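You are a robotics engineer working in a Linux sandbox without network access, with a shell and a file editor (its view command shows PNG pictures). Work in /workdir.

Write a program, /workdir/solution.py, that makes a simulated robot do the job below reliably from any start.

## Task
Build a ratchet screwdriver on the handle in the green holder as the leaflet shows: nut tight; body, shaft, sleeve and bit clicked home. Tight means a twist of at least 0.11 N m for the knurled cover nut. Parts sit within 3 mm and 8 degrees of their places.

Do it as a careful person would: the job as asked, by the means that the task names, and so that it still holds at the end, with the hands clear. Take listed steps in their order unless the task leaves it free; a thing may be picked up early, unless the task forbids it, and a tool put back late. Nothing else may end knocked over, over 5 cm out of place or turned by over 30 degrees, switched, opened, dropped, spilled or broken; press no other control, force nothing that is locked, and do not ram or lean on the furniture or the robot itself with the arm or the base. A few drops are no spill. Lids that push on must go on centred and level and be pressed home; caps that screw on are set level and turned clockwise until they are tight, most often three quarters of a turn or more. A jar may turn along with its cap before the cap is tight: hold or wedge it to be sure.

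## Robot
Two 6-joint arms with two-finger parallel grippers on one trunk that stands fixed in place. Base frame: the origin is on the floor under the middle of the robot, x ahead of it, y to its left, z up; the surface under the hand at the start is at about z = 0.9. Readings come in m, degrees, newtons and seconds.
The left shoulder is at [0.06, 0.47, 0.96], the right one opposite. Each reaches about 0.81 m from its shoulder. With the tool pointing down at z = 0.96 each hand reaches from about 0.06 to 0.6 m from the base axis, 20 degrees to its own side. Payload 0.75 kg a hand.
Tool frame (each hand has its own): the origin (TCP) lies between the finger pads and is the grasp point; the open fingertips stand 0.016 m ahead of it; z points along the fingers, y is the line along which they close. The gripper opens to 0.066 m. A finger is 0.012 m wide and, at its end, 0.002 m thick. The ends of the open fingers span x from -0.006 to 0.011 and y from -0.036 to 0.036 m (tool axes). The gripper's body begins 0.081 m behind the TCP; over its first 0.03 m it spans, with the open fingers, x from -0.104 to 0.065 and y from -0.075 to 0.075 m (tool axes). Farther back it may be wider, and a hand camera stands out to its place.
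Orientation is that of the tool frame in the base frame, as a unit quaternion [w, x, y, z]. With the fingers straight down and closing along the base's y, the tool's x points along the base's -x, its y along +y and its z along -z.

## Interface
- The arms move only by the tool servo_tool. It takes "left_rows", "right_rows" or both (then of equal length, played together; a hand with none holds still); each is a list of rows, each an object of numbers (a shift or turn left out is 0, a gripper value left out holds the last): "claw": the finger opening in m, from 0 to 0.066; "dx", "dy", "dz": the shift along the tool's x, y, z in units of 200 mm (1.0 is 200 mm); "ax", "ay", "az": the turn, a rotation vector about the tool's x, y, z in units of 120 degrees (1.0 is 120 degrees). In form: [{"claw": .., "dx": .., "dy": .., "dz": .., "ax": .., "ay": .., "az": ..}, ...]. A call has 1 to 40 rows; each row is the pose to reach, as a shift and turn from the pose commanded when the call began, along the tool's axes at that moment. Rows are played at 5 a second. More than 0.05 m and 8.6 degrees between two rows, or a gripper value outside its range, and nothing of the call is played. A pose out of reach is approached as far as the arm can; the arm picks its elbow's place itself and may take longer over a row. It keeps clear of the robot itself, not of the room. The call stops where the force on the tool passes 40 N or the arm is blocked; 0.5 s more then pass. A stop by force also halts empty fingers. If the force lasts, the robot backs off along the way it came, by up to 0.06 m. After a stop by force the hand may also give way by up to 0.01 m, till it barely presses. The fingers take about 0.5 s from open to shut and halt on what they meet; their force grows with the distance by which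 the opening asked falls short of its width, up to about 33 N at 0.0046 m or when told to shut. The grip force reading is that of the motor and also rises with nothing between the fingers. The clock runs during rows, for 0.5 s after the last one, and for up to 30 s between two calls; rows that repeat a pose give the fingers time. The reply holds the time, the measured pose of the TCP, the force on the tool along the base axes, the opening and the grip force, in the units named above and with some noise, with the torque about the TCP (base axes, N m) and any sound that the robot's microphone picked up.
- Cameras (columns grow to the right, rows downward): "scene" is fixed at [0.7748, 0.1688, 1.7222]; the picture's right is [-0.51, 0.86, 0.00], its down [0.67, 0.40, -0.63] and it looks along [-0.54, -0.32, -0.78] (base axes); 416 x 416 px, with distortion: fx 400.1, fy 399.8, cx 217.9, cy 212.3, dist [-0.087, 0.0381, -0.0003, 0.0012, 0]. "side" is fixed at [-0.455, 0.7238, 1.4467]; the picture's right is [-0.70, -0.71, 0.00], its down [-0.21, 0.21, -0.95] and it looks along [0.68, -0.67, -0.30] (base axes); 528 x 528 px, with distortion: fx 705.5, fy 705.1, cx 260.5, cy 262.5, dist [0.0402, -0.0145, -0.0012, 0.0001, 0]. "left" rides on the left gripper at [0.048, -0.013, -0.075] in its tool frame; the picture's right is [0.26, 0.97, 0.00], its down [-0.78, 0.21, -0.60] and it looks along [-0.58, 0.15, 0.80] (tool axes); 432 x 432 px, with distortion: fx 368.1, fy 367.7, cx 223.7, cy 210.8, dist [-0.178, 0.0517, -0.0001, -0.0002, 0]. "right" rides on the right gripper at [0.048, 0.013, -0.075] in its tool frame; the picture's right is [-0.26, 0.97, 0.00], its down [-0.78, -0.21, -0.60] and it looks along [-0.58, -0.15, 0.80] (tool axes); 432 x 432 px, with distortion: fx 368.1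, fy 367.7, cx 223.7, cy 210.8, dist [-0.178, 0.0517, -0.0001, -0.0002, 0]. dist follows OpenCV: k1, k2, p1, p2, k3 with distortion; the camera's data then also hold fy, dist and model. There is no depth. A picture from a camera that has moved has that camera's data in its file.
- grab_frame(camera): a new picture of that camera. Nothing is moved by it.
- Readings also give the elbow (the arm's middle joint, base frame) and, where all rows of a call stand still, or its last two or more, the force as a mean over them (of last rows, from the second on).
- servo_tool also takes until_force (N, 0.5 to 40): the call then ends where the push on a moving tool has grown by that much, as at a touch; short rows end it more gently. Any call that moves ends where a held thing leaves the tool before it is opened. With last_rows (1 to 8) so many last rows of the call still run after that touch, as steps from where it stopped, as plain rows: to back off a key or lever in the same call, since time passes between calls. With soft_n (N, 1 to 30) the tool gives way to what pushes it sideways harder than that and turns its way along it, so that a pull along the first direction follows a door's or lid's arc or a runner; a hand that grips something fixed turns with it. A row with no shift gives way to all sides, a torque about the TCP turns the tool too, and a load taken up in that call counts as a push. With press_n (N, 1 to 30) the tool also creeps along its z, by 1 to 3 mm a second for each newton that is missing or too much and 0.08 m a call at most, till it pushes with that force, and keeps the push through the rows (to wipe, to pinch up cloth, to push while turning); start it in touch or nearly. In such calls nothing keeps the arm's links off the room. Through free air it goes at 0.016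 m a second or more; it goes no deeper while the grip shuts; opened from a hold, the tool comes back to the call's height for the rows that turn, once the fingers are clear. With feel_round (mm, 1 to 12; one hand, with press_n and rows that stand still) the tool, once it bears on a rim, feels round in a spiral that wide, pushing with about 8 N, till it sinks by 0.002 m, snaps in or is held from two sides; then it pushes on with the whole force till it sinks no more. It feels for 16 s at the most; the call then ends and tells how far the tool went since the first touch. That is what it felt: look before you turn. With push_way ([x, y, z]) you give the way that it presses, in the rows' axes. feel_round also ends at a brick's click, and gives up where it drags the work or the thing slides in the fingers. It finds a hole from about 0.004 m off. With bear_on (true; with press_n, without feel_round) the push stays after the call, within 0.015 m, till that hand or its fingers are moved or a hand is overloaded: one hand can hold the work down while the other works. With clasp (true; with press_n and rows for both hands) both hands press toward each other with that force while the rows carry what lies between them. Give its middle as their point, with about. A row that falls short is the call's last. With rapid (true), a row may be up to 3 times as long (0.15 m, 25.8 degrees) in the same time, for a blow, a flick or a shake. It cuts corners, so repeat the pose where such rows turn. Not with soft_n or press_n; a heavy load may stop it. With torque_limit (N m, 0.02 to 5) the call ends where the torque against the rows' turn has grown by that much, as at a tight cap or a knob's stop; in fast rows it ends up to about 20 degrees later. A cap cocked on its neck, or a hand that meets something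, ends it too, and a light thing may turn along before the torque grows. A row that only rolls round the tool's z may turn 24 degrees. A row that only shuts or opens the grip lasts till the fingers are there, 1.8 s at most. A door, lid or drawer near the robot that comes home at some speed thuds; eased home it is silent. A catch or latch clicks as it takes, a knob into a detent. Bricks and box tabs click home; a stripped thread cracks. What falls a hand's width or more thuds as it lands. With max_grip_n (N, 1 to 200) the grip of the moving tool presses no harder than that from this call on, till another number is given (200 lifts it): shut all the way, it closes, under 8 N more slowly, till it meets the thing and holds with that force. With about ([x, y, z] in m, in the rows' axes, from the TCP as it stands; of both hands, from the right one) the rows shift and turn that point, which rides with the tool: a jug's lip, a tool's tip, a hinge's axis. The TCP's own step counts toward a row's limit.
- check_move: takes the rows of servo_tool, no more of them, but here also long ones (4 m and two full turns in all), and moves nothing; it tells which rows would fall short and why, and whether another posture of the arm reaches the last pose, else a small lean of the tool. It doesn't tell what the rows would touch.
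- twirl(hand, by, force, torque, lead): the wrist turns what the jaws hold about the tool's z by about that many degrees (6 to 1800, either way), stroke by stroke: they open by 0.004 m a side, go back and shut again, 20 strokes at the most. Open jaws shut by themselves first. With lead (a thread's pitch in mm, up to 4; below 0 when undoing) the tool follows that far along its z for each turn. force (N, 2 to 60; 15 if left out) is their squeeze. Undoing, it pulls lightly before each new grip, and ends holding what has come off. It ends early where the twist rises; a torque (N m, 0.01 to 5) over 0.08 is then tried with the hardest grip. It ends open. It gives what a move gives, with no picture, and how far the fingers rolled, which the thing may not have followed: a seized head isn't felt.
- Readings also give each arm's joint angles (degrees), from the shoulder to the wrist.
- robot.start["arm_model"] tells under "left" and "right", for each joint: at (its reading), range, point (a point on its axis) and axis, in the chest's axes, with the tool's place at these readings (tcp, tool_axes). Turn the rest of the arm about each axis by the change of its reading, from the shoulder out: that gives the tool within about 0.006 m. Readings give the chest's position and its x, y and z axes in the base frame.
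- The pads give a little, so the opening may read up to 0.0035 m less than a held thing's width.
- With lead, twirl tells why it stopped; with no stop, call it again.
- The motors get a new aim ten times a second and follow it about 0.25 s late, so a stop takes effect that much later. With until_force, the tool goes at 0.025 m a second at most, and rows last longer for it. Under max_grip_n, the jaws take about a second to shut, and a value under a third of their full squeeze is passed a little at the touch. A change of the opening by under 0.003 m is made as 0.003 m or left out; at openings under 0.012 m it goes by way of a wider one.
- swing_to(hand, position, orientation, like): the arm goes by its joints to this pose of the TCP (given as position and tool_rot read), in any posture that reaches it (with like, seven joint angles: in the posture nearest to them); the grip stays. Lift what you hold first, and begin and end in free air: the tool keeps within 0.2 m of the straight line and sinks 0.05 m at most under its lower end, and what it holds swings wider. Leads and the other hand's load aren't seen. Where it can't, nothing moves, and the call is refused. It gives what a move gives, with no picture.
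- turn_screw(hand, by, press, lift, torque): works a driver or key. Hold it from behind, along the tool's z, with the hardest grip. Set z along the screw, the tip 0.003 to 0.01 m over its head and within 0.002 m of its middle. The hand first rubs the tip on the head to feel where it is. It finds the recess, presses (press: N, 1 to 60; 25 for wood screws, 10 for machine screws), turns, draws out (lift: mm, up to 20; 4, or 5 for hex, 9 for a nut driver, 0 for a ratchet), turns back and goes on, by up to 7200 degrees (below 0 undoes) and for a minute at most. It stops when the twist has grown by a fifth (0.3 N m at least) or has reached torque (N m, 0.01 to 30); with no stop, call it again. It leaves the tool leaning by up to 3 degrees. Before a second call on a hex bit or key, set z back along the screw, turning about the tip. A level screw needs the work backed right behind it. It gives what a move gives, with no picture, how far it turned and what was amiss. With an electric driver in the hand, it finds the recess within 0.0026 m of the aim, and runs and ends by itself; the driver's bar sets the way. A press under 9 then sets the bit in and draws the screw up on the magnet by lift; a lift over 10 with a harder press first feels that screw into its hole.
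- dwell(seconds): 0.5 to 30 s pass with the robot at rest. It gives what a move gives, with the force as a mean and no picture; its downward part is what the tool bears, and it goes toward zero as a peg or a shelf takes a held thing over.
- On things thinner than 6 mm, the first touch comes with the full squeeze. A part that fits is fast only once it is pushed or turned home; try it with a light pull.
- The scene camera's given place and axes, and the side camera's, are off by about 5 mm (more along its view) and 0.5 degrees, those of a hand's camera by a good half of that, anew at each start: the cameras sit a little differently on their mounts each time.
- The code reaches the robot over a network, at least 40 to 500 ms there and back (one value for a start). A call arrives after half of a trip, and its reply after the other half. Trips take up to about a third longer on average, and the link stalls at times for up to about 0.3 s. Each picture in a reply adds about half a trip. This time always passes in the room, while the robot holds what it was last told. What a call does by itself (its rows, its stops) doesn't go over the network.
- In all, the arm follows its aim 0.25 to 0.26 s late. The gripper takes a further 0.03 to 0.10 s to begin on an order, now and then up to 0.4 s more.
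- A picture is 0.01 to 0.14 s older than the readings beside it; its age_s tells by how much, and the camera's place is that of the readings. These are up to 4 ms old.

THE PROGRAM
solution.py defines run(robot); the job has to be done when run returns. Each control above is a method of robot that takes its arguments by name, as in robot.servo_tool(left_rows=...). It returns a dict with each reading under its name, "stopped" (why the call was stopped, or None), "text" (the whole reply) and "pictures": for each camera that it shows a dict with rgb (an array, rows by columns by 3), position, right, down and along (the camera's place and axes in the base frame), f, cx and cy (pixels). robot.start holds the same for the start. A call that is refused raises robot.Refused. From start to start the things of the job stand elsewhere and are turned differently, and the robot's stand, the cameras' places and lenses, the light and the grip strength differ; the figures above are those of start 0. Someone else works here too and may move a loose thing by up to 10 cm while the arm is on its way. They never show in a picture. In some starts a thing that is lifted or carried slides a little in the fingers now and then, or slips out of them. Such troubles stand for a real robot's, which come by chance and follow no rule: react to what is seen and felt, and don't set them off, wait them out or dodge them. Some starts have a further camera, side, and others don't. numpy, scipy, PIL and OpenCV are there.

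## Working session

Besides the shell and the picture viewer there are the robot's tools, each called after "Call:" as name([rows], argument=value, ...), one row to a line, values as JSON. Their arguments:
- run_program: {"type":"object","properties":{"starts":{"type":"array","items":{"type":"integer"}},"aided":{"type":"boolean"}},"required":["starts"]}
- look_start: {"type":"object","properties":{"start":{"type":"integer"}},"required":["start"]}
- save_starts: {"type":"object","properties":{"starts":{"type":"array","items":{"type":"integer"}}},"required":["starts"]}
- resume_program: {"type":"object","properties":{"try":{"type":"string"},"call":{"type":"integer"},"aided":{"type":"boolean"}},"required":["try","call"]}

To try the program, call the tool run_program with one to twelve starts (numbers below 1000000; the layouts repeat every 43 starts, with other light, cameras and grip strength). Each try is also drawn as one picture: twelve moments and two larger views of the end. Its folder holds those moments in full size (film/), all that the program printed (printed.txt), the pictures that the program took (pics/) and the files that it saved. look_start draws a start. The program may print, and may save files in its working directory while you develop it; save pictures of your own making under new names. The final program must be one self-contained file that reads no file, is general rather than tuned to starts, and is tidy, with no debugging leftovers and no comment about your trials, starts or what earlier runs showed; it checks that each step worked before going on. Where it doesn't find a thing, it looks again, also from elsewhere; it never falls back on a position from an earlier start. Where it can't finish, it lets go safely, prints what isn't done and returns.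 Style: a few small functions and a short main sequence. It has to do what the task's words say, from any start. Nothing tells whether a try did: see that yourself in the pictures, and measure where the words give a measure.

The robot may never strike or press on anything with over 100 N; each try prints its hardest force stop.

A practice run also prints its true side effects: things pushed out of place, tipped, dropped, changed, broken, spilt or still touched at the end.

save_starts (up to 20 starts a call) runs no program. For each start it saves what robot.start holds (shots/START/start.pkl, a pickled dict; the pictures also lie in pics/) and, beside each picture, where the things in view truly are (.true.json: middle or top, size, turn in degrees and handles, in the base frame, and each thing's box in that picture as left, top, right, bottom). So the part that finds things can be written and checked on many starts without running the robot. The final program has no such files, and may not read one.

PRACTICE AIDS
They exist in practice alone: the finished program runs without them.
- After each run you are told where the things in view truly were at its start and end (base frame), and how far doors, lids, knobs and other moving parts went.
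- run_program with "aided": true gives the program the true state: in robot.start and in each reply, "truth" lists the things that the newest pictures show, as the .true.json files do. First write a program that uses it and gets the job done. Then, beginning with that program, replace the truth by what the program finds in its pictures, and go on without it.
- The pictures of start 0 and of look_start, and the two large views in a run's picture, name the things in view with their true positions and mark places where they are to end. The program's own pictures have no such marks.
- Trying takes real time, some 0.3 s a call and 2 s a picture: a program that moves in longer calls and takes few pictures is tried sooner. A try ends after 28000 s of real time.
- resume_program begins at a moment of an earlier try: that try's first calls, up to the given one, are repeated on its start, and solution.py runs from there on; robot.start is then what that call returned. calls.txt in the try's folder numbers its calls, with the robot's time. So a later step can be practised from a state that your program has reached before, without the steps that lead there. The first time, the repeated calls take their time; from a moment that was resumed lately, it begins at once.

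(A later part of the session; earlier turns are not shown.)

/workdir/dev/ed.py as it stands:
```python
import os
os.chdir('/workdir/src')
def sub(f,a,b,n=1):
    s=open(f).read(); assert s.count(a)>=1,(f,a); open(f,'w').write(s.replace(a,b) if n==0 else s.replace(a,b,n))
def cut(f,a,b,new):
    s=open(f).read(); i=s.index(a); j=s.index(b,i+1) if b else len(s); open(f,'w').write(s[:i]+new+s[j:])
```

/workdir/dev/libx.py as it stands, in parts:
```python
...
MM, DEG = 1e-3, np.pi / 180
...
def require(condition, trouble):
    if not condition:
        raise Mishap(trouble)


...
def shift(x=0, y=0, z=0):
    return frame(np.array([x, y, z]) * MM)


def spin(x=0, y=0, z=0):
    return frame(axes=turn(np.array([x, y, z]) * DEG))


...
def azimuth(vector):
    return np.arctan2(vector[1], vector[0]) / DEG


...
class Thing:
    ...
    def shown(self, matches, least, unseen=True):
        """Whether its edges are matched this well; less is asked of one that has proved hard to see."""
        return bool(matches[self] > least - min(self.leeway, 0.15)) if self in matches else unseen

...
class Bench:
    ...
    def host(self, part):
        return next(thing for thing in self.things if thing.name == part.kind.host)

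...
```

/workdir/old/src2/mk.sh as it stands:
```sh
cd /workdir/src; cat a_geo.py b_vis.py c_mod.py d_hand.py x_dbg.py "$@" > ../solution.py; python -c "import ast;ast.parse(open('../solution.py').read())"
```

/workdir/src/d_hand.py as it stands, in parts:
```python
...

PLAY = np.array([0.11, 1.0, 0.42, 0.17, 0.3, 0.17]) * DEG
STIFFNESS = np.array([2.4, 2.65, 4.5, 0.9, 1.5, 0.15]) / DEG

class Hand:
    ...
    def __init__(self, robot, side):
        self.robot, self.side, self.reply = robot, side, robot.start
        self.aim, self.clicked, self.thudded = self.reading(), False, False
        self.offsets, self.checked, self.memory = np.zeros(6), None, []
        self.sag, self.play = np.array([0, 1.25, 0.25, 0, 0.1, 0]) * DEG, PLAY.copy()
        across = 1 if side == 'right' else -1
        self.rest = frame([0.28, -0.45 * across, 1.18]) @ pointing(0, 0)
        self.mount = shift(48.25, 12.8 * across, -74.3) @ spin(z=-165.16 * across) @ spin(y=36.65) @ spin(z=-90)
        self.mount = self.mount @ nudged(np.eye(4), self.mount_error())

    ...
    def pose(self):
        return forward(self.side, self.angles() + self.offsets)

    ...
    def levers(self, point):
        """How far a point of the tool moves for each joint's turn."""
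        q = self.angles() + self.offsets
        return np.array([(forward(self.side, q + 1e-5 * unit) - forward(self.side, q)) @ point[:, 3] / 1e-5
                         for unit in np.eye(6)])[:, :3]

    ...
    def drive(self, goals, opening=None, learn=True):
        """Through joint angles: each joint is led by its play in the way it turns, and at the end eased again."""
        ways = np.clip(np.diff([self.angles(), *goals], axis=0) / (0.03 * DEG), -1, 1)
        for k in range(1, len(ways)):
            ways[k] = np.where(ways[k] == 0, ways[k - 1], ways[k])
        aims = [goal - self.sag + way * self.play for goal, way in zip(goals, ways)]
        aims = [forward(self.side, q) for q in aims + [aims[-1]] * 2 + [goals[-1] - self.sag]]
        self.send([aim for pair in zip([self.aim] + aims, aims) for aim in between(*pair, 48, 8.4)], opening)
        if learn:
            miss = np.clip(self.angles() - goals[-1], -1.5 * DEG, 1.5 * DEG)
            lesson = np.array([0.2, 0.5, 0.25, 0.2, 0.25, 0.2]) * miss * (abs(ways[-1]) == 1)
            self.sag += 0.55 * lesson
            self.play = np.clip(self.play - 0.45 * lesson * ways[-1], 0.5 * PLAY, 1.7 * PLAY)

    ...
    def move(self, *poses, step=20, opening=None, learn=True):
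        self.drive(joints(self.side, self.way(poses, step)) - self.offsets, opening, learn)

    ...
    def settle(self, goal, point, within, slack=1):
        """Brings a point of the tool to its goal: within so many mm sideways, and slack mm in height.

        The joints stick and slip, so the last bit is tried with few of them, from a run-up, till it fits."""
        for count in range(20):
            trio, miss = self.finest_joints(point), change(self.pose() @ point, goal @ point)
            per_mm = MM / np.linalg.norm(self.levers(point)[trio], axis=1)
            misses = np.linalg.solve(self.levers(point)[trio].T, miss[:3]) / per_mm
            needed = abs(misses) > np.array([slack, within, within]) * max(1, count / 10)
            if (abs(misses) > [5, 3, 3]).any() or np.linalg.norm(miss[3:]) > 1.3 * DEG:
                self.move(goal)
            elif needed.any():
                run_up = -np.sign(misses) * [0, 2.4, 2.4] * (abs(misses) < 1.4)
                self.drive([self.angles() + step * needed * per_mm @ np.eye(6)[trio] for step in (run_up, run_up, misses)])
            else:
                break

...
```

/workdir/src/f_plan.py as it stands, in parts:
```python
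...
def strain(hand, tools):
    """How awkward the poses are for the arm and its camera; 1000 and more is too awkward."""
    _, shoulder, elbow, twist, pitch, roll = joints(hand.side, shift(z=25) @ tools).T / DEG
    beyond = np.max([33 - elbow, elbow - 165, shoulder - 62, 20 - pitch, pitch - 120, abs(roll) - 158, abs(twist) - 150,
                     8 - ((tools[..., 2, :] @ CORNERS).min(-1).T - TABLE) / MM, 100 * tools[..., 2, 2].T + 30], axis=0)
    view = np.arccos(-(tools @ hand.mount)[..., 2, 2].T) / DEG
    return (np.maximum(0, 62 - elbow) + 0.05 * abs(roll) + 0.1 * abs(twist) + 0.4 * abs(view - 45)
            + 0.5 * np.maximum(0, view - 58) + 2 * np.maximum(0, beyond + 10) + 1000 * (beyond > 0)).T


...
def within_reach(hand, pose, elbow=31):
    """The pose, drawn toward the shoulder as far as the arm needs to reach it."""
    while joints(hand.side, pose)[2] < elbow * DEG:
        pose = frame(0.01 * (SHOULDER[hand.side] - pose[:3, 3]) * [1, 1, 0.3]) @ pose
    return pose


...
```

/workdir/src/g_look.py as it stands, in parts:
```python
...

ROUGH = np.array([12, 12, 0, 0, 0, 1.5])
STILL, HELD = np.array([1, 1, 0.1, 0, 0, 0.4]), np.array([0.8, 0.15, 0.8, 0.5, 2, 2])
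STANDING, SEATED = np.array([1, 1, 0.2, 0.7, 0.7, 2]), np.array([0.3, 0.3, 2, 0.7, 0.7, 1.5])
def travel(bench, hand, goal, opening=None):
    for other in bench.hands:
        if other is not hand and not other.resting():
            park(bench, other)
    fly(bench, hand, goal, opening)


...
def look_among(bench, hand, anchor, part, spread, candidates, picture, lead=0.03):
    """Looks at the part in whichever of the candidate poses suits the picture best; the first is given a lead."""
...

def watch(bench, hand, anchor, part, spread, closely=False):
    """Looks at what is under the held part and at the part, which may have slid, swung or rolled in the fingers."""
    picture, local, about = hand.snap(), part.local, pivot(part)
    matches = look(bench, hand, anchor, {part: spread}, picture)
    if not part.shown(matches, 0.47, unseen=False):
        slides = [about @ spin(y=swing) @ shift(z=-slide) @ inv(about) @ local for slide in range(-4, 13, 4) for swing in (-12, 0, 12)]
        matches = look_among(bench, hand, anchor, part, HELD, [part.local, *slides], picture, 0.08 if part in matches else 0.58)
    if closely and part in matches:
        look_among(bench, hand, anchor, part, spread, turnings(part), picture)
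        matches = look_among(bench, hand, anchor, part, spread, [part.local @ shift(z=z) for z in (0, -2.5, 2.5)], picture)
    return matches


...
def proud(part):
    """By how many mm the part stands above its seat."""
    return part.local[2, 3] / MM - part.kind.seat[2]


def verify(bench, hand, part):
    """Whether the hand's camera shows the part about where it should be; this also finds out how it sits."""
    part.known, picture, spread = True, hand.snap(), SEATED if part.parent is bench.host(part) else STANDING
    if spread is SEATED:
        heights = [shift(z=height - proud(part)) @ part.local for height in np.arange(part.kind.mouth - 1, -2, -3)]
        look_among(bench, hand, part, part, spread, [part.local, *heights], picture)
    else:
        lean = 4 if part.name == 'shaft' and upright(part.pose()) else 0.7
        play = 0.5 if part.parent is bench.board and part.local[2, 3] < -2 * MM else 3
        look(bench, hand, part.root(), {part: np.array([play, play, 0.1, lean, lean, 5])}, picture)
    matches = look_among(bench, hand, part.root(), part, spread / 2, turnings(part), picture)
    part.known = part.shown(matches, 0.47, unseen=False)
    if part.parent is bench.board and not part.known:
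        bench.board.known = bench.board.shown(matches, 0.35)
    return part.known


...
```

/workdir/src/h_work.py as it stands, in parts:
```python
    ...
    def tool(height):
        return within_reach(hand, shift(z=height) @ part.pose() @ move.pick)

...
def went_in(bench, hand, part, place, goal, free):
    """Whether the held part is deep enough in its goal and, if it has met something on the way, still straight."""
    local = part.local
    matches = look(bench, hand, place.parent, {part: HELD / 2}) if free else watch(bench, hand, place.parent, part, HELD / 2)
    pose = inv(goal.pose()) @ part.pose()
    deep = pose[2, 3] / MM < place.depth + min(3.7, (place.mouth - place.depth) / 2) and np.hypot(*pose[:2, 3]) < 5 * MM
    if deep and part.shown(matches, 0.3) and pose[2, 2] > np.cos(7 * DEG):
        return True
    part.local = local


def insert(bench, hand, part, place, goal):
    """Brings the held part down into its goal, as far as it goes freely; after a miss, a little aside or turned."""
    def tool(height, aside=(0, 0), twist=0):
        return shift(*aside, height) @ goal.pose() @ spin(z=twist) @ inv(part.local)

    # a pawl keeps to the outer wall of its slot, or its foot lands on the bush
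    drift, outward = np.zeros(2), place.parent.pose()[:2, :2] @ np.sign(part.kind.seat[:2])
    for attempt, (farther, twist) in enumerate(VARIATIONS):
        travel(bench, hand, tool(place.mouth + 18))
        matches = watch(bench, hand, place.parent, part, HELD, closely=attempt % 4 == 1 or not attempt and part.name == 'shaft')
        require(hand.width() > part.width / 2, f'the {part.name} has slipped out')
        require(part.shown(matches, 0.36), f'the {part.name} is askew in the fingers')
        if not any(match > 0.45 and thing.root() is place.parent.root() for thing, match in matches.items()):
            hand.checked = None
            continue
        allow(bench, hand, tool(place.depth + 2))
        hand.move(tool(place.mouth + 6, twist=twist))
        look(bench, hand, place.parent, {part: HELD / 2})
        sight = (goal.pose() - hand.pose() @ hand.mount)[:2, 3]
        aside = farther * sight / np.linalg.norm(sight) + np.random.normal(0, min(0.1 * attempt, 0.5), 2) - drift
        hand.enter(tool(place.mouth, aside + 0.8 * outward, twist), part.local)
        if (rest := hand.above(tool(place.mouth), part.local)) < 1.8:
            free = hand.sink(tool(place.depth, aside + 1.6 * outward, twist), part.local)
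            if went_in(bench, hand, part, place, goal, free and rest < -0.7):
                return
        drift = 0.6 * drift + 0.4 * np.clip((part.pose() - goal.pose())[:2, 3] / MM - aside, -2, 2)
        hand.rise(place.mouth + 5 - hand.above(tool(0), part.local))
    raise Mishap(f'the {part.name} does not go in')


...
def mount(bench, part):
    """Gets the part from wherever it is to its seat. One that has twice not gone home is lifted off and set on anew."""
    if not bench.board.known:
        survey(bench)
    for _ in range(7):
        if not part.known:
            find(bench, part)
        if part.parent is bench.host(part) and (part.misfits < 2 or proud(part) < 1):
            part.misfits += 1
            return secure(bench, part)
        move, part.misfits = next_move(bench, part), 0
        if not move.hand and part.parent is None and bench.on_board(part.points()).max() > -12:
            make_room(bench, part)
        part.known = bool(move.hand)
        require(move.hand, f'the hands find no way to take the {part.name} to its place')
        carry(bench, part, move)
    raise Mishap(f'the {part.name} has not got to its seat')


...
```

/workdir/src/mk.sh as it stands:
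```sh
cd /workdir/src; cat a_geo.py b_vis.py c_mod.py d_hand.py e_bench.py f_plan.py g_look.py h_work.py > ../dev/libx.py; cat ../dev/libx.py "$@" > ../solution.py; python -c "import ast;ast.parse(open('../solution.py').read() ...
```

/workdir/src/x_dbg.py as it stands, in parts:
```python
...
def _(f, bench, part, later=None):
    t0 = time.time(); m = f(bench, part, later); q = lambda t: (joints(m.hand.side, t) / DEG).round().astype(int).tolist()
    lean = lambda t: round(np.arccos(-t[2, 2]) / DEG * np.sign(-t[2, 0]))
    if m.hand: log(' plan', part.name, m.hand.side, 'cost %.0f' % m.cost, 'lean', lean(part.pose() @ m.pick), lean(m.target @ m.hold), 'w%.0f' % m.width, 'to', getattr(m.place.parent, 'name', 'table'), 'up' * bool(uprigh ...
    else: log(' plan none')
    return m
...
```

```bash
cd /workdir/src; PYTHONPATH=../dev python - <<'E'
from ed import *
sub('d_hand.py',"""PLAY = np.array([0.11, 1.0, 0.42, 0.17, 0.3, 0.17]) * DEG
""","""PLAY, SAG = np.array([[0.11, 1.0, 0.42, 0.17, 0.3, 0.17], [0, 1.15, 0.35, 0, 0.1, 0]]) * DEG
""")
sub('d_hand.py',"self.sag, self.play = np.array([0, 1.25, 0.25, 0, 0.1, 0]) * DEG, PLAY.copy()","self.play, self.sag = PLAY, SAG")
sub('d_hand.py',"            self.sag += 0.55 * lesson\n","            self.sag = np.clip(self.sag + 0.55 * lesson, SAG - 0.65 * DEG, SAG + 0.65 * DEG)\n")
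sub('d_hand.py',"""            per_mm = MM / np.linalg.norm(self.levers(point)[trio], axis=1)
            misses =""","""            require(count < 2 or np.linalg.norm(miss[:2]) < 10 * MM, 'the hand is caught on something')
            per_mm = MM / np.linalg.norm(self.levers(point)[trio], axis=1)
            misses =""")
sub('h_work.py',"""        travel(bench, hand, tool(place.mouth + 18))
""","""        travel(bench, hand, tool(place.mouth + 30))
        hand.move(within_reach(hand, tool(place.mouth + 18), 25))
""")
sub('h_work.py',"""watch(bench, hand, place.parent, part, HELD / 2)
    pose""","""watch(bench, hand, place.parent, part, HELD / 2, 0.58)
    pose""")
sub('g_look.py',"def watch(bench, hand, anchor, part, spread, closely=False):","def watch(bench, hand, anchor, part, spread, sure=0.47, closely=False):")
sub('g_look.py',"if not part.shown(matches, 0.47, unseen=False):\n        slides","if not part.shown(matches, sure, unseen=False):\n        slides")
sub('h_work.py','''def insert(bench, hand, part, place, goal):''','''def landing(hand, part, place, goal):
    """Where the held part has met the rim, in mm from the goal; if it seems to float, it is farther from the camera than it looks."""
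    off, sight = (part.pose() - goal.pose())[:3, 3] / MM, (part.pose() - hand.pose() @ hand.mount)[:3, 3]
    return (off - sight / sight[2] * np.clip(off[2] - place.mouth, 0, 1.5))[:2]


def insert(bench, hand, part, place, goal):''')
sub('h_work.py',"np.clip((part.pose() - goal.pose())[:2, 3] / MM - aside, -2, 2)","np.clip(landing(hand, part, place, goal) - aside, -3, 3)")
sub('g_look.py','''def verify(bench, hand, part):''','''def perches(bench, hand, part, picture):
    """The poses in which the part may sit on its host: at any height, or, if it is squat and looks so, cocked in the mouth."""
    kind, seat = part.kind, shift(*part.kind.seat) @ spin(z=azimuth(part.local[:, 0]))
    poses = [part.local, *(shift(z=height) @ seat for height in np.arange(kind.mouth - 1, -2, -3))]
    cocked = [seat @ spin(z=angle) @ shift(z=kind.mouth - 3) @ spin(y=20) @ spin(z=-angle) for angle in range(0, 360, 45)]
    if kind.width > kind.height and look_among(bench, hand, part, part, COCKED, cocked, picture).get(part, 0) > 0.5:
        poses.append(part.local)
    return poses


def verify(bench, hand, part):''')
sub('g_look.py',"""        heights = [shift(z=height - proud(part)) @ part.local for height in np.arange(part.kind.mouth - 1, -2, -3)]
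        look_among(bench, hand, part, part, spread, [part.local, *heights], picture)
""","""        look_among(bench, hand, part, part, spread, perches(bench, hand, part, picture), picture)
""")
sub('g_look.py',"ROUGH = np.array([12, 12, 0, 0, 0, 1.5])\n","ROUGH, COCKED = np.array([12, 12, 0, 0, 0, 1.5]), np.array([1, 1, 1, 4, 4, 1.5])\n")
sub('h_work.py',"""        if part.parent is bench.host(part) and (part.misfits < 2 or proud(part) < 1):""","""        if part.parent is bench.host(part) and (proud(part) < 1 or part.misfits < 2 and part.local[2, 2] > np.cos(10 * DEG)):""")
sub('h_work.py',"One that has twice not gone home is lifted off and set on anew.","One that is cocked or has twice not gone home is set on anew.")
sub('f_plan.py',"view = np.arccos(-(tools @ hand.mount)[..., 2, 2].T) / DEG","view = np.arccos(np.clip(-(tools @ hand.mount)[..., 2, 2].T, -1, 1)) / DEG")
sub('x_dbg.py',"np.arccos(-t[2, 2])","np.arccos(min(1, -t[2, 2]))")
E
grep -n "arccos" *.py | cut -c1-150; sh mk.sh x_dbg.py; cd ..; sed -n '370,386p' runs/047_start55/log.txt | cut -c1-150
```

```text
a_geo.py:108:    elbow = np.arccos(np.clip((x * x + y * y + z * z - UPPER_ARM ** 2 - FOREARM ** 2) / (2 * UPPER_ARM * FOREARM), -1, 1))
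a_geo.py:115:                     np.arctan2(w[1, 2], w[0, 2]), np.arccos(np.clip(w[2, 2], -1, 1)), np.arctan2(w[2, 1], -w[2, 0])]).T
b_vis.py:68:                for a in np.arctan2(eye[1], eye[0]) + np.arccos(radii[2] / np.hypot(*eye[:2])) * np.array([1, -1]):
f_plan.py:20:    view = np.arccos(np.clip(-(tools @ hand.mount)[..., 2, 2].T, -1, 1)) / DEG
x_dbg.py:66:    lean = lambda t: round(np.arccos(min(1, -t[2, 2])) / DEG * np.sign(-t[2, 0]))
  glance bush 0.00 False T [0.422, -0.22] y-139 t25 z1.033
   look 296 r d4.0 [-0.2 1.5 1.7 -0.2 0.1 -0.1] 0.78  board:0.76 T [0.413, 0.075] y-102 t0 z0.9
   sight 297 0.56 0.55 0.37 0.37 0.33 0.37 ([0.549, -0.097, 0.907], np.float64(0.0), -89) 2s
   sight 298 0.55 0.55 0.36 0.42 0.37 0.37 ([0.554, -0.097, 0.907], np.float64(0.0), -89) 1s
   sight 299 0.23 0.24 0.22 0.20 0.16 0.27 ([0.621, -0.006, 0.907], np.float64(0.0), -71) 2s
   sight 300 0.54 0.33 0.35 0.12 0.20 0.15 ([0.56, -0.097, 0.907], np.float64(0.0), -89) 2s
  glance bush 0.75 [0.549, -0.103, 0.907] T [0.422, -0.22] y-139 t25 z1.033
   look 301 r d2.0 [0.0 0.0 0.0 0.0 0.0 0.0] 0.00/0.00  board:-1.00 T [0.413, 0.075] y-102 t0 z0.9
   sight 302 0.57 0.40 0.37 0.55 0.51 0.33 ([0.548, -0.096, 0.907], np.float64(0.0), -88) 3s
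   sight 303 0.56 0.40 0.50 0.32 0.16 0.16 ([0.552, -0.096, 0.907], np.float64(0.0), -88) 2s
   sight 304 0.56 0.38 0.50 0.37 0.56 0.48 ([0.554, -0.096, 0.907], np.float64(0.0), -88) 2s
   sight 305 0.55 0.37 0.38 0.56 0.48 0.48 ([0.564, -0.096, 0.907], np.float64(0.0), -88) 2s
  glance bush 0.80 [0.548, -0.103, 0.907] T [0.422, -0.22] y-139 t25 z1.033
   look 306 r d2.0 [0.0 0.1 0.7 -0.1 -0.1 0.0] 0.59  bush:0.62 [-0.0 -0.1 -0.0 0.2 0.0 0.0] T [0.422, -0.22] y-139 t25 z1.033
   look 307 r d0.5 [0.0 0.0 0.1 -0.0 -0.0 -0.0] 0.59  bush:0.62 [-0.0 -0.0 -0.0 0.0 0.0 0.0] T [0.422, -0.22] y-139 t25 z1.033
    among 62 [-0.1 -0.0 -0.0 0.1 0.0 0.1] yaw 92
 found [ 0.548 -0.096  0.907] T [0.422, -0.22] y-139 t25 z1.033
```

```bash
cd /workdir; ls; ls src; wc -l src/*.py; cat src/mk.sh; cat src/res.sh; ls runs | tail -15
```

```text
bak
dev
old
pics
runs
shots
solution.py
src
start0
v
a_geo.py
b_vis.py
c_mod.py
d_hand.py
e_bench.py
f_plan.py
g_look.py
h_work.py
mk.sh
res.sh
x_arg.py
x_bit.py
x_dbg.py
x_drop.py
x_exp.py
x_res.py
  120 src/a_geo.py
  291 src/b_vis.py
   93 src/c_mod.py
  202 src/d_hand.py
  124 src/e_bench.py
  216 src/f_plan.py
  301 src/g_look.py
  331 src/h_work.py
    1 src/x_arg.py
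   10 src/x_bit.py
  135 src/x_dbg.py
   17 src/x_drop.py
   30 src/x_exp.py
   11 src/x_res.py
 1882 total
cd /workdir/src; cat a_geo.py b_vis.py c_mod.py d_hand.py e_bench.py f_plan.py g_look.py h_work.py > ../dev/libx.py; cat ../dev/libx.py "$@" > ../solution.py; python -c "import ast;ast.parse(open('../solution.py').read())"
cd /workdir/src; echo "PATH, FIRST = '/workdir/runs/$1/state_$(echo $2 | tr -d ' ').pkl', '$2'" > x_arg.py; sh mk.sh x_dbg.py x_res.py x_arg.py $3; grep "MOUNT $2" ../runs/$1/log.txt | head -1
044_start82
045_start80
046_start80
047_start46
047_start47
047_start49
047_start51
047_start54
047_start55
047_start58
047_start59
047_start60
047_start61
047_start62
047_start76
```

```bash
cd /workdir/src; cat h_work.py
```

```text
# ---------------------------------------------------------------- handling the parts

ATTEMPTS = 8
# for a part that does not go in: mm farther from the camera, which tells depth least well, and degrees of twist
VARIATIONS = (0, 0), (0, 0), (-1, 0), (1, 0), (0, 8), (0, -8), (-2, 0), (2, 0), (0, 16), (0, -16), (0, 24), (0, -24), (0, 30)


def check(bench, hand, part, spread):
    """Looks at the part; if it is not where it should be, or something was heard to fall, it counts as lost."""
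    part.missed = hand.thudded
    part.known = not part.missed and part.shown(look(bench, hand, part, {part: spread}), 0.3 if hand.clicked else 0.4)
    require(part.known, f'the {part.name} is not where it was')


def clearance(bench, hand, tool):
    """How many mm the fingers are above the ground, with the tool in this pose."""
    points = np.vstack([apply(pose, shape.skin) for shape, pose in hand.fingers(tool, hand.width())])
    return (points - bench.ground(points))[:, 2].min() / MM


def allow(bench, hand, tool):
    """Makes sure that the hand can take this pose, which has changed with the way its load sits in the fingers."""
    angles, room = joints(hand.side, tool), Obstacles(bench.known(but=bench.load(hand))).room(hand, tool, hand.width())
    require(room > -5 and (RANGES[0] < angles).all() and (angles < RANGES[1]).all(), 'the hand can not get there as it holds the part')


def pick(bench, part, move):
    def tool(height):
        return within_reach(hand, shift(z=height) @ part.pose() @ move.pick)

    hand, obstacles = move.hand, Obstacles(bench.known(but=part))
    opening = move.width + max((15, 12, 9, 6.5, 4), key=lambda gap: min(gap / 2, obstacles.room(hand, tool(0), move.width + gap) + 3))
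    clear = (part.points()[:, 2].max() - (tool(0) @ TIP)[2, 3]) / MM + 5
    travel(bench, hand, tool(clear + 20), opening)
    check(bench, hand, part, STANDING)
    hand.move(tool(clear + 3))
    check(bench, hand, part, STANDING / 2)
    hand.settle(tool(clear + 3), TIP, 1, 3)
    hand.move(tool(2), step=6)
    check(bench, hand, part, STANDING / 2)
    hand.settle(tool(2), TIP, 0.5, 1.5)
    if clearance(bench, hand, tool(0)) > 1.5:
        hand.dip(tool(-0.5), TIP)
    else:
        for opening in (opening, move.width + 3):
            hand.grip(opening)
            hand.touch(TIP)
        hand.correct(shift(z=-np.clip(clearance(bench, hand, hand.pose()), -3, 3)) @ hand.pose())
    off = change(np.eye(4), inv(hand.pose() @ TIP) @ tool(0) @ TIP)
    part.width = hand.grip(0)
    part.known = bool(max(1.5, 0.6 * min(move.width, part.kind.width)) < part.width < move.width + 4)
    require(part.known, f'the fingers have missed the {part.name}')
    sunk = part.kind.mouth if part.parent is bench.host(part) else (bench.ground(part.points()) - part.points()).max() / MM
    part.parent, part.local = hand, TIP @ nudged(np.eye(4), off * [1, 0, 1, 0, 1, 0]) @ inv(move.hold @ TIP)
    hand.rise(14 + sunk)


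def set_down(bench, hand, part, goal):
    """Brings the held part down till it rests at its goal on the table or the board."""
    travel(bench, hand, shift(z=20) @ goal.pose() @ inv(part.local))
    watch(bench, hand, bench.board, part, HELD)
    allow(bench, hand, shift(z=5) @ goal.pose() @ inv(part.local))
    hand.move(shift(z=9) @ goal.pose() @ inv(part.local))
    look(bench, hand, bench.board, {part: HELD / 2})
    hand.settle(shift(z=6) @ goal.pose() @ inv(part.local), part.local, 1.5, 2)
    hand.touch(part.local)


def went_in(bench, hand, part, place, goal, free):
    """Whether the held part is deep enough in its goal and, if it has met something on the way, still straight."""
    local = part.local
    matches = look(bench, hand, place.parent, {part: HELD / 2}) if free else watch(bench, hand, place.parent, part, HELD / 2, 0.58)
    pose = inv(goal.pose()) @ part.pose()
    deep = pose[2, 3] / MM < place.depth + min(3.7, (place.mouth - place.depth) / 2) and np.hypot(*pose[:2, 3]) < 5 * MM
    if deep and part.shown(matches, 0.3) and pose[2, 2] > np.cos(7 * DEG):
        return True
    part.local = local


def landing(hand, part, place, goal):
    """Where the held part has met the rim, in mm from the goal; if it seems to float, it is farther from the camera than it looks."""
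    off, sight = (part.pose() - goal.pose())[:3, 3] / MM, (part.pose() - hand.pose() @ hand.mount)[:3, 3]
    return (off - sight / sight[2] * np.clip(off[2] - place.mouth, 0, 1.5))[:2]


def insert(bench, hand, part, place, goal):
    """Brings the held part down into its goal, as far as it goes freely; after a miss, a little aside or turned."""
    def tool(height, aside=(0, 0), twist=0):
        return shift(*aside, height) @ goal.pose() @ spin(z=twist) @ inv(part.local)

    # a pawl keeps to the outer wall of its slot, or its foot lands on the bush
    drift, outward = np.zeros(2), place.parent.pose()[:2, :2] @ np.sign(part.kind.seat[:2])
    for attempt, (farther, twist) in enumerate(VARIATIONS):
        travel(bench, hand, tool(place.mouth + 30))
        hand.move(within_reach(hand, tool(place.mouth + 18), 25))
        matches = watch(bench, hand, place.parent, part, HELD, closely=attempt % 4 == 1 or not attempt and part.name == 'shaft')
        require(hand.width() > part.width / 2, f'the {part.name} has slipped out')
        require(part.shown(matches, 0.36), f'the {part.name} is askew in the fingers')
        if not any(match > 0.45 and thing.root() is place.parent.root() for thing, match in matches.items()):
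            hand.checked = None
            continue
        allow(bench, hand, tool(place.depth + 2))
        hand.move(tool(place.mouth + 6, twist=twist))
        look(bench, hand, place.parent, {part: HELD / 2})
        sight = (goal.pose() - hand.pose() @ hand.mount)[:2, 3]
        aside = farther * sight / np.linalg.norm(sight) + np.random.normal(0, min(0.1 * attempt, 0.5), 2) - drift
        hand.enter(tool(place.mouth, aside + 0.8 * outward, twist), part.local)
        if (rest := hand.above(tool(place.mouth), part.local)) < 1.8:
            free = hand.sink(tool(place.depth, aside + 1.6 * outward, twist), part.local)
            if went_in(bench, hand, part, place, goal, free and rest < -0.7):
                return
        drift = 0.6 * drift + 0.4 * np.clip(landing(hand, part, place, goal) - aside, -3, 3)
        hand.rise(place.mouth + 5 - hand.above(tool(0), part.local))
    raise Mishap(f'the {part.name} does not go in')


def carry(bench, part, move):
    """Takes the part, unless it is held already, to the move's target and lets go of it."""
    hand, place, goal, sure = move.hand, move.place, Thing('goal', None), upright(part.pose())
    goal.put(place.parent or bench.footing(move.target), move.target)
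    if part.parent is not hand:
        pick(bench, part, move)
    if place.mouth:
        insert(bench, hand, part, place, goal)
    else:
        set_down(bench, hand, part, goal)
    top = (part.points()[:, 2].max() - (hand.pose() @ TIP)[2, 3]) / MM
    hand.grip(max(hand.width() + 7, part.kind.width + 6))
    kept = [0, 0, 0.6 * (part.kind.push is not None)] if place.mouth else [1, 1, 0]
    part.put(goal.parent, frame((part.pose() - goal.pose())[:3, 3] * kept) @ goal.pose())
    hand.rise(top + 12)
    if not sure:
        part.known = still_there(bench, part)


def push(bench, part):
    """Presses the part down till it clicks: with the fingertips on its top, or the pointed bit between them."""
    hand, kind, obstacles = bench.right, part.kind, Obstacles(bench.known(but=part))
    pointed, opening = kind.name == 'bit', kind.push or 0
    corner, top = shift(8.8, 0, 16), shift(z=16 if pointed else kind.height)
    ways = np.array([top @ pointing(heading, lean) @ inv(corner)
                     for heading in (50, 90, 130, -50, -90, -130) for lean in range(3, 46, 4)])
    way = ways[np.argmin([strain(hand, tool) + crowding(obstacles, hand, tool, opening) for tool in part.pose() @ ways])]
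    travel(bench, hand, shift(z=22) @ part.pose() @ way, opening)
    check(bench, hand, part, SEATED)
    hand.move(shift(z=6) @ part.pose() @ way)
    check(bench, hand, part, SEATED / 2)
    if pointed:
        hand.settle(part.pose() @ way, corner, 0.5)
        part.known = hand.grip(0) > 2.5
        part.missed = not part.known
        require(part.known, f'the fingers have missed the {part.name}')
    else:
        hand.enter(part.pose() @ way, corner)
    for force in (12, 18, 23, 27) if kind.push is not None else (6,):
        if not hand.clicked and hand.above(bench.seat(part) @ way, corner) > -5:
            hand.press(corner, force)
    hand.grip(opening)
    part.local[2, 3] = kind.seat[2] * MM
    hand.rise(20)


def stroke(hand, tools):
    """Turns what the hand grips through these poses; returns the twists felt on the way."""
    twists = []
    for pair in zip(tools[1::2], tools[2::2]):
        hand.move(*pair, learn=False)
        twists.append(-np.dot(hand.read('torque'), hand.reading()[:3, 2]))
        if min(twists[-2:]) > 0.17 and len(twists) > 1:
            break
    return twists


def tighten(bench, nut):
    """Turns the nut clockwise, stroke by stroke, till it is down and the fingers slip on it."""
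    hand, obstacles, angles = bench.right, Obstacles(bench.known(but=nut)), range(60, -61, -15)
    ways = np.array([[spin(z=angle) for angle in angles] @ grasp for grasp in grasps(nut, nut.pose()).holds])
    strains = strain(hand, nut.pose() @ ways).max(1)
    way = next((ways[k] for k in np.argsort(strains)
                if min(obstacles.room(hand, tool, 50) for tool in nut.pose() @ ways[k, ::2]) > 1), ways[strains.argmin()])
    travel(bench, hand, shift(z=25) @ nut.pose() @ way[0], 50)
    check(bench, hand, nut, SEATED * [1, 1, 1, 1, 1, 0])
    for count in range(16):
        hand.move(nut.pose() @ way[0], step=8)
        check(bench, hand, nut, SEATED * [1, 1, 0.5, 1, 1, 0])
        hand.settle(nut.pose() @ way[0], TIP, 0.7, 1.5)
        hand.grip(0, 26 if count < 12 else 200)
        twists = stroke(hand, [shift(z=-0.05 * k) @ tool for k, tool in enumerate(nut.pose() @ way)])
        hand.grip(50)
        if min(twists[-2:]) > 0.17:
            return hand.rise(25)
        hand.move(*(nut.pose() @ way)[-3::-2], step=30)
    raise Mishap('the nut does not get tight')


def secure(bench, part):
    """Gets a part that is on its host home, and makes sure that it is."""
    hand, kind = bench.right, part.kind
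    check(bench, hand, part, SEATED)
    if kind.name == 'nut':
        tighten(bench, part)
    elif kind.push is not None and not hand.clicked or proud(part) > 2:
        push(bench, part)
    if kind.name == 'nut' or kind.push is not None or proud(part) > 2:
        check(bench, hand, part, SEATED)
    require(proud(part) < (2 if kind.push is None or hand.clicked else 0.5), f'the {part.name} is not home')
    part.local = shift(*kind.seat) @ spin(z=azimuth(part.local[:, 0]))


def make_room(bench, part):
    """Slides the board a little away from a part that lies too close to it for the fingers."""
    obstacles, spot = Obstacles(bench.known()), apply(inv(bench.board.pose()), part.points()).mean(0)[:2] / MM
    axis = np.argmax(abs(spot) - BOARD)
    edge = spin(z=azimuth(np.eye(2)[axis] * spot)) @ shift(x=BOARD[axis], z=-15)
    options = [(strain(hand, tool) + crowding(obstacles, hand, tool, 0) + abs(along), hand, way)
               for hand, along, heading, lean in product(bench.hands, range(-50, 51, 25), range(0, 360, 30), (0, 15, 30, 45))
               for way in [shift(15, along) @ pointing(heading, lean) @ inv(TIP)] for tool in [bench.board.pose() @ edge @ way]]
    cost, hand, way = min(options, key=lambda option: option[0])
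    require(cost < 1000, f'the {part.name} lies too close to the board')
    travel(bench, hand, bench.board.pose() @ edge @ shift(z=40) @ way, 0)
    look(bench, hand, bench.board)
    hand.move(*(bench.board.pose() @ edge @ shift(x=x, z=z) @ way for x, z in ((0, 0), (-32, 0), (-10, 0), (-10, 40))), step=3)
    bench.board.known = False


def put_down(bench, hand, part):
    """Sets the held part down wherever that works; it will have to be looked for."""
    obstacles, hold = Obstacles(bench.known(but=part)), inv(part.local)[None]
    places = [stand(bench, part, attitude, obstacles) for attitude in (np.eye(4), lying(part))]
    for place in [spare_hole(bench), *places[::-1]] if part.name == 'shaft' else places[::-1 if part.name == 'bit' else 1]:
        move = easiest(hand, Grasps(hold, hold, np.array([hand.width()]), np.zeros(1)), place, obstacles)
        if move.hand and part.parent is hand:
            with suppress(Mishap):
                carry(bench, part, move)
                part.known = False
    require(part.parent is not hand, f'the {part.name} can not be put down')


def write_off(bench, part):
    """Notes that the part has left the fingers: it will have dropped into its seat or straight down."""
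    pose, seat, part.known = part.pose(), bench.seat(part), False
    if np.linalg.norm((seat - pose)[:2, 3]) < 10 * MM:
        part.put(bench.host(part), seat @ spin(z=azimuth((inv(seat) @ pose)[:, 0])))
    else:
        pose = frame(bench.ground(pose[None, :3, 3])[0])
        part.put(bench.footing(pose), pose)


def recover(bench):
    """After a mishap the hands let go of what is not theirs, back off, and put down what they still hold."""
    for hand in bench.hands:
        if (part := bench.load(hand)) and hand.grip(0) < part.width / 2:
            write_off(bench, part)
        if not hand.resting():
            with suppress(Mishap, bench.robot.Refused):
                if not bench.load(hand):
                    hand.grip(hand.width() + 6)
                hand.move(within_reach(hand, shift(z=35) @ hand.pose()), step=6, learn=False)
            with suppress(bench.robot.Refused):
                hand.swing(hand.reading())
        if bench.load(hand):
            put_down(bench, hand, part)


def persist(bench, job, *arguments):
    """Does a job; after a mishap it goes on from what has come of that."""
    for attempt in range(ATTEMPTS):
        try:
            if attempt:
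                recover(bench)
            return job(bench, *arguments)
        except (Mishap, bench.robot.Refused) as mishap:
            print(trouble := str(mishap))
    raise Mishap(trouble)


def mount(bench, part):
    """Gets the part from wherever it is to its seat. One that is cocked or has twice not gone home is set on anew."""
    if not bench.board.known:
        survey(bench)
    for _ in range(7):
        if not part.known:
            find(bench, part)
        if part.parent is bench.host(part) and (proud(part) < 1 or part.misfits < 2 and part.local[2, 2] > np.cos(10 * DEG)):
            part.misfits += 1
            return secure(bench, part)
        move, part.misfits = next_move(bench, part), 0
        if not move.hand and part.parent is None and bench.on_board(part.points()).max() > -12:
            make_room(bench, part)
        part.known = bool(move.hand)
        require(move.hand, f'the hands find no way to take the {part.name} to its place')
        carry(bench, part, move)
    raise Mishap(f'the {part.name} has not got to its seat')


def fetch_early(bench, part):
    """Finds the loose part, and moves it now if the finished screwdriver would be in the way of taking it."""
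    if not part.known:
        find(bench, part)
    later = bench.finished(but=part)
    late = next_move(later, part).cost
    if late > 4 * RELAY and (early := next_move(bench, part, later)).hand and early.cost < late + 20:
        carry(bench, part, early)
        require(part.known, f'the {part.name} is not where it was put')


def withdraw(bench):
    for hand in bench.hands:
        if not hand.resting():
            park(bench, hand)


def run(robot):
    bench = Bench(robot)
    left = list(bench.parts)
    try:
        persist(bench, survey)
        with suppress(Mishap):
            persist(bench, fetch_early, left[-1])
        while left:
            bench.right.clicked = False
            persist(bench, mount, left[0])
            left.pop(0)
    except Mishap:
        print('Not done:', ', '.join(part.name for part in left))
        with suppress(Mishap):
            persist(bench, recover)
    with suppress(Mishap):
        persist(bench, withdraw)
```

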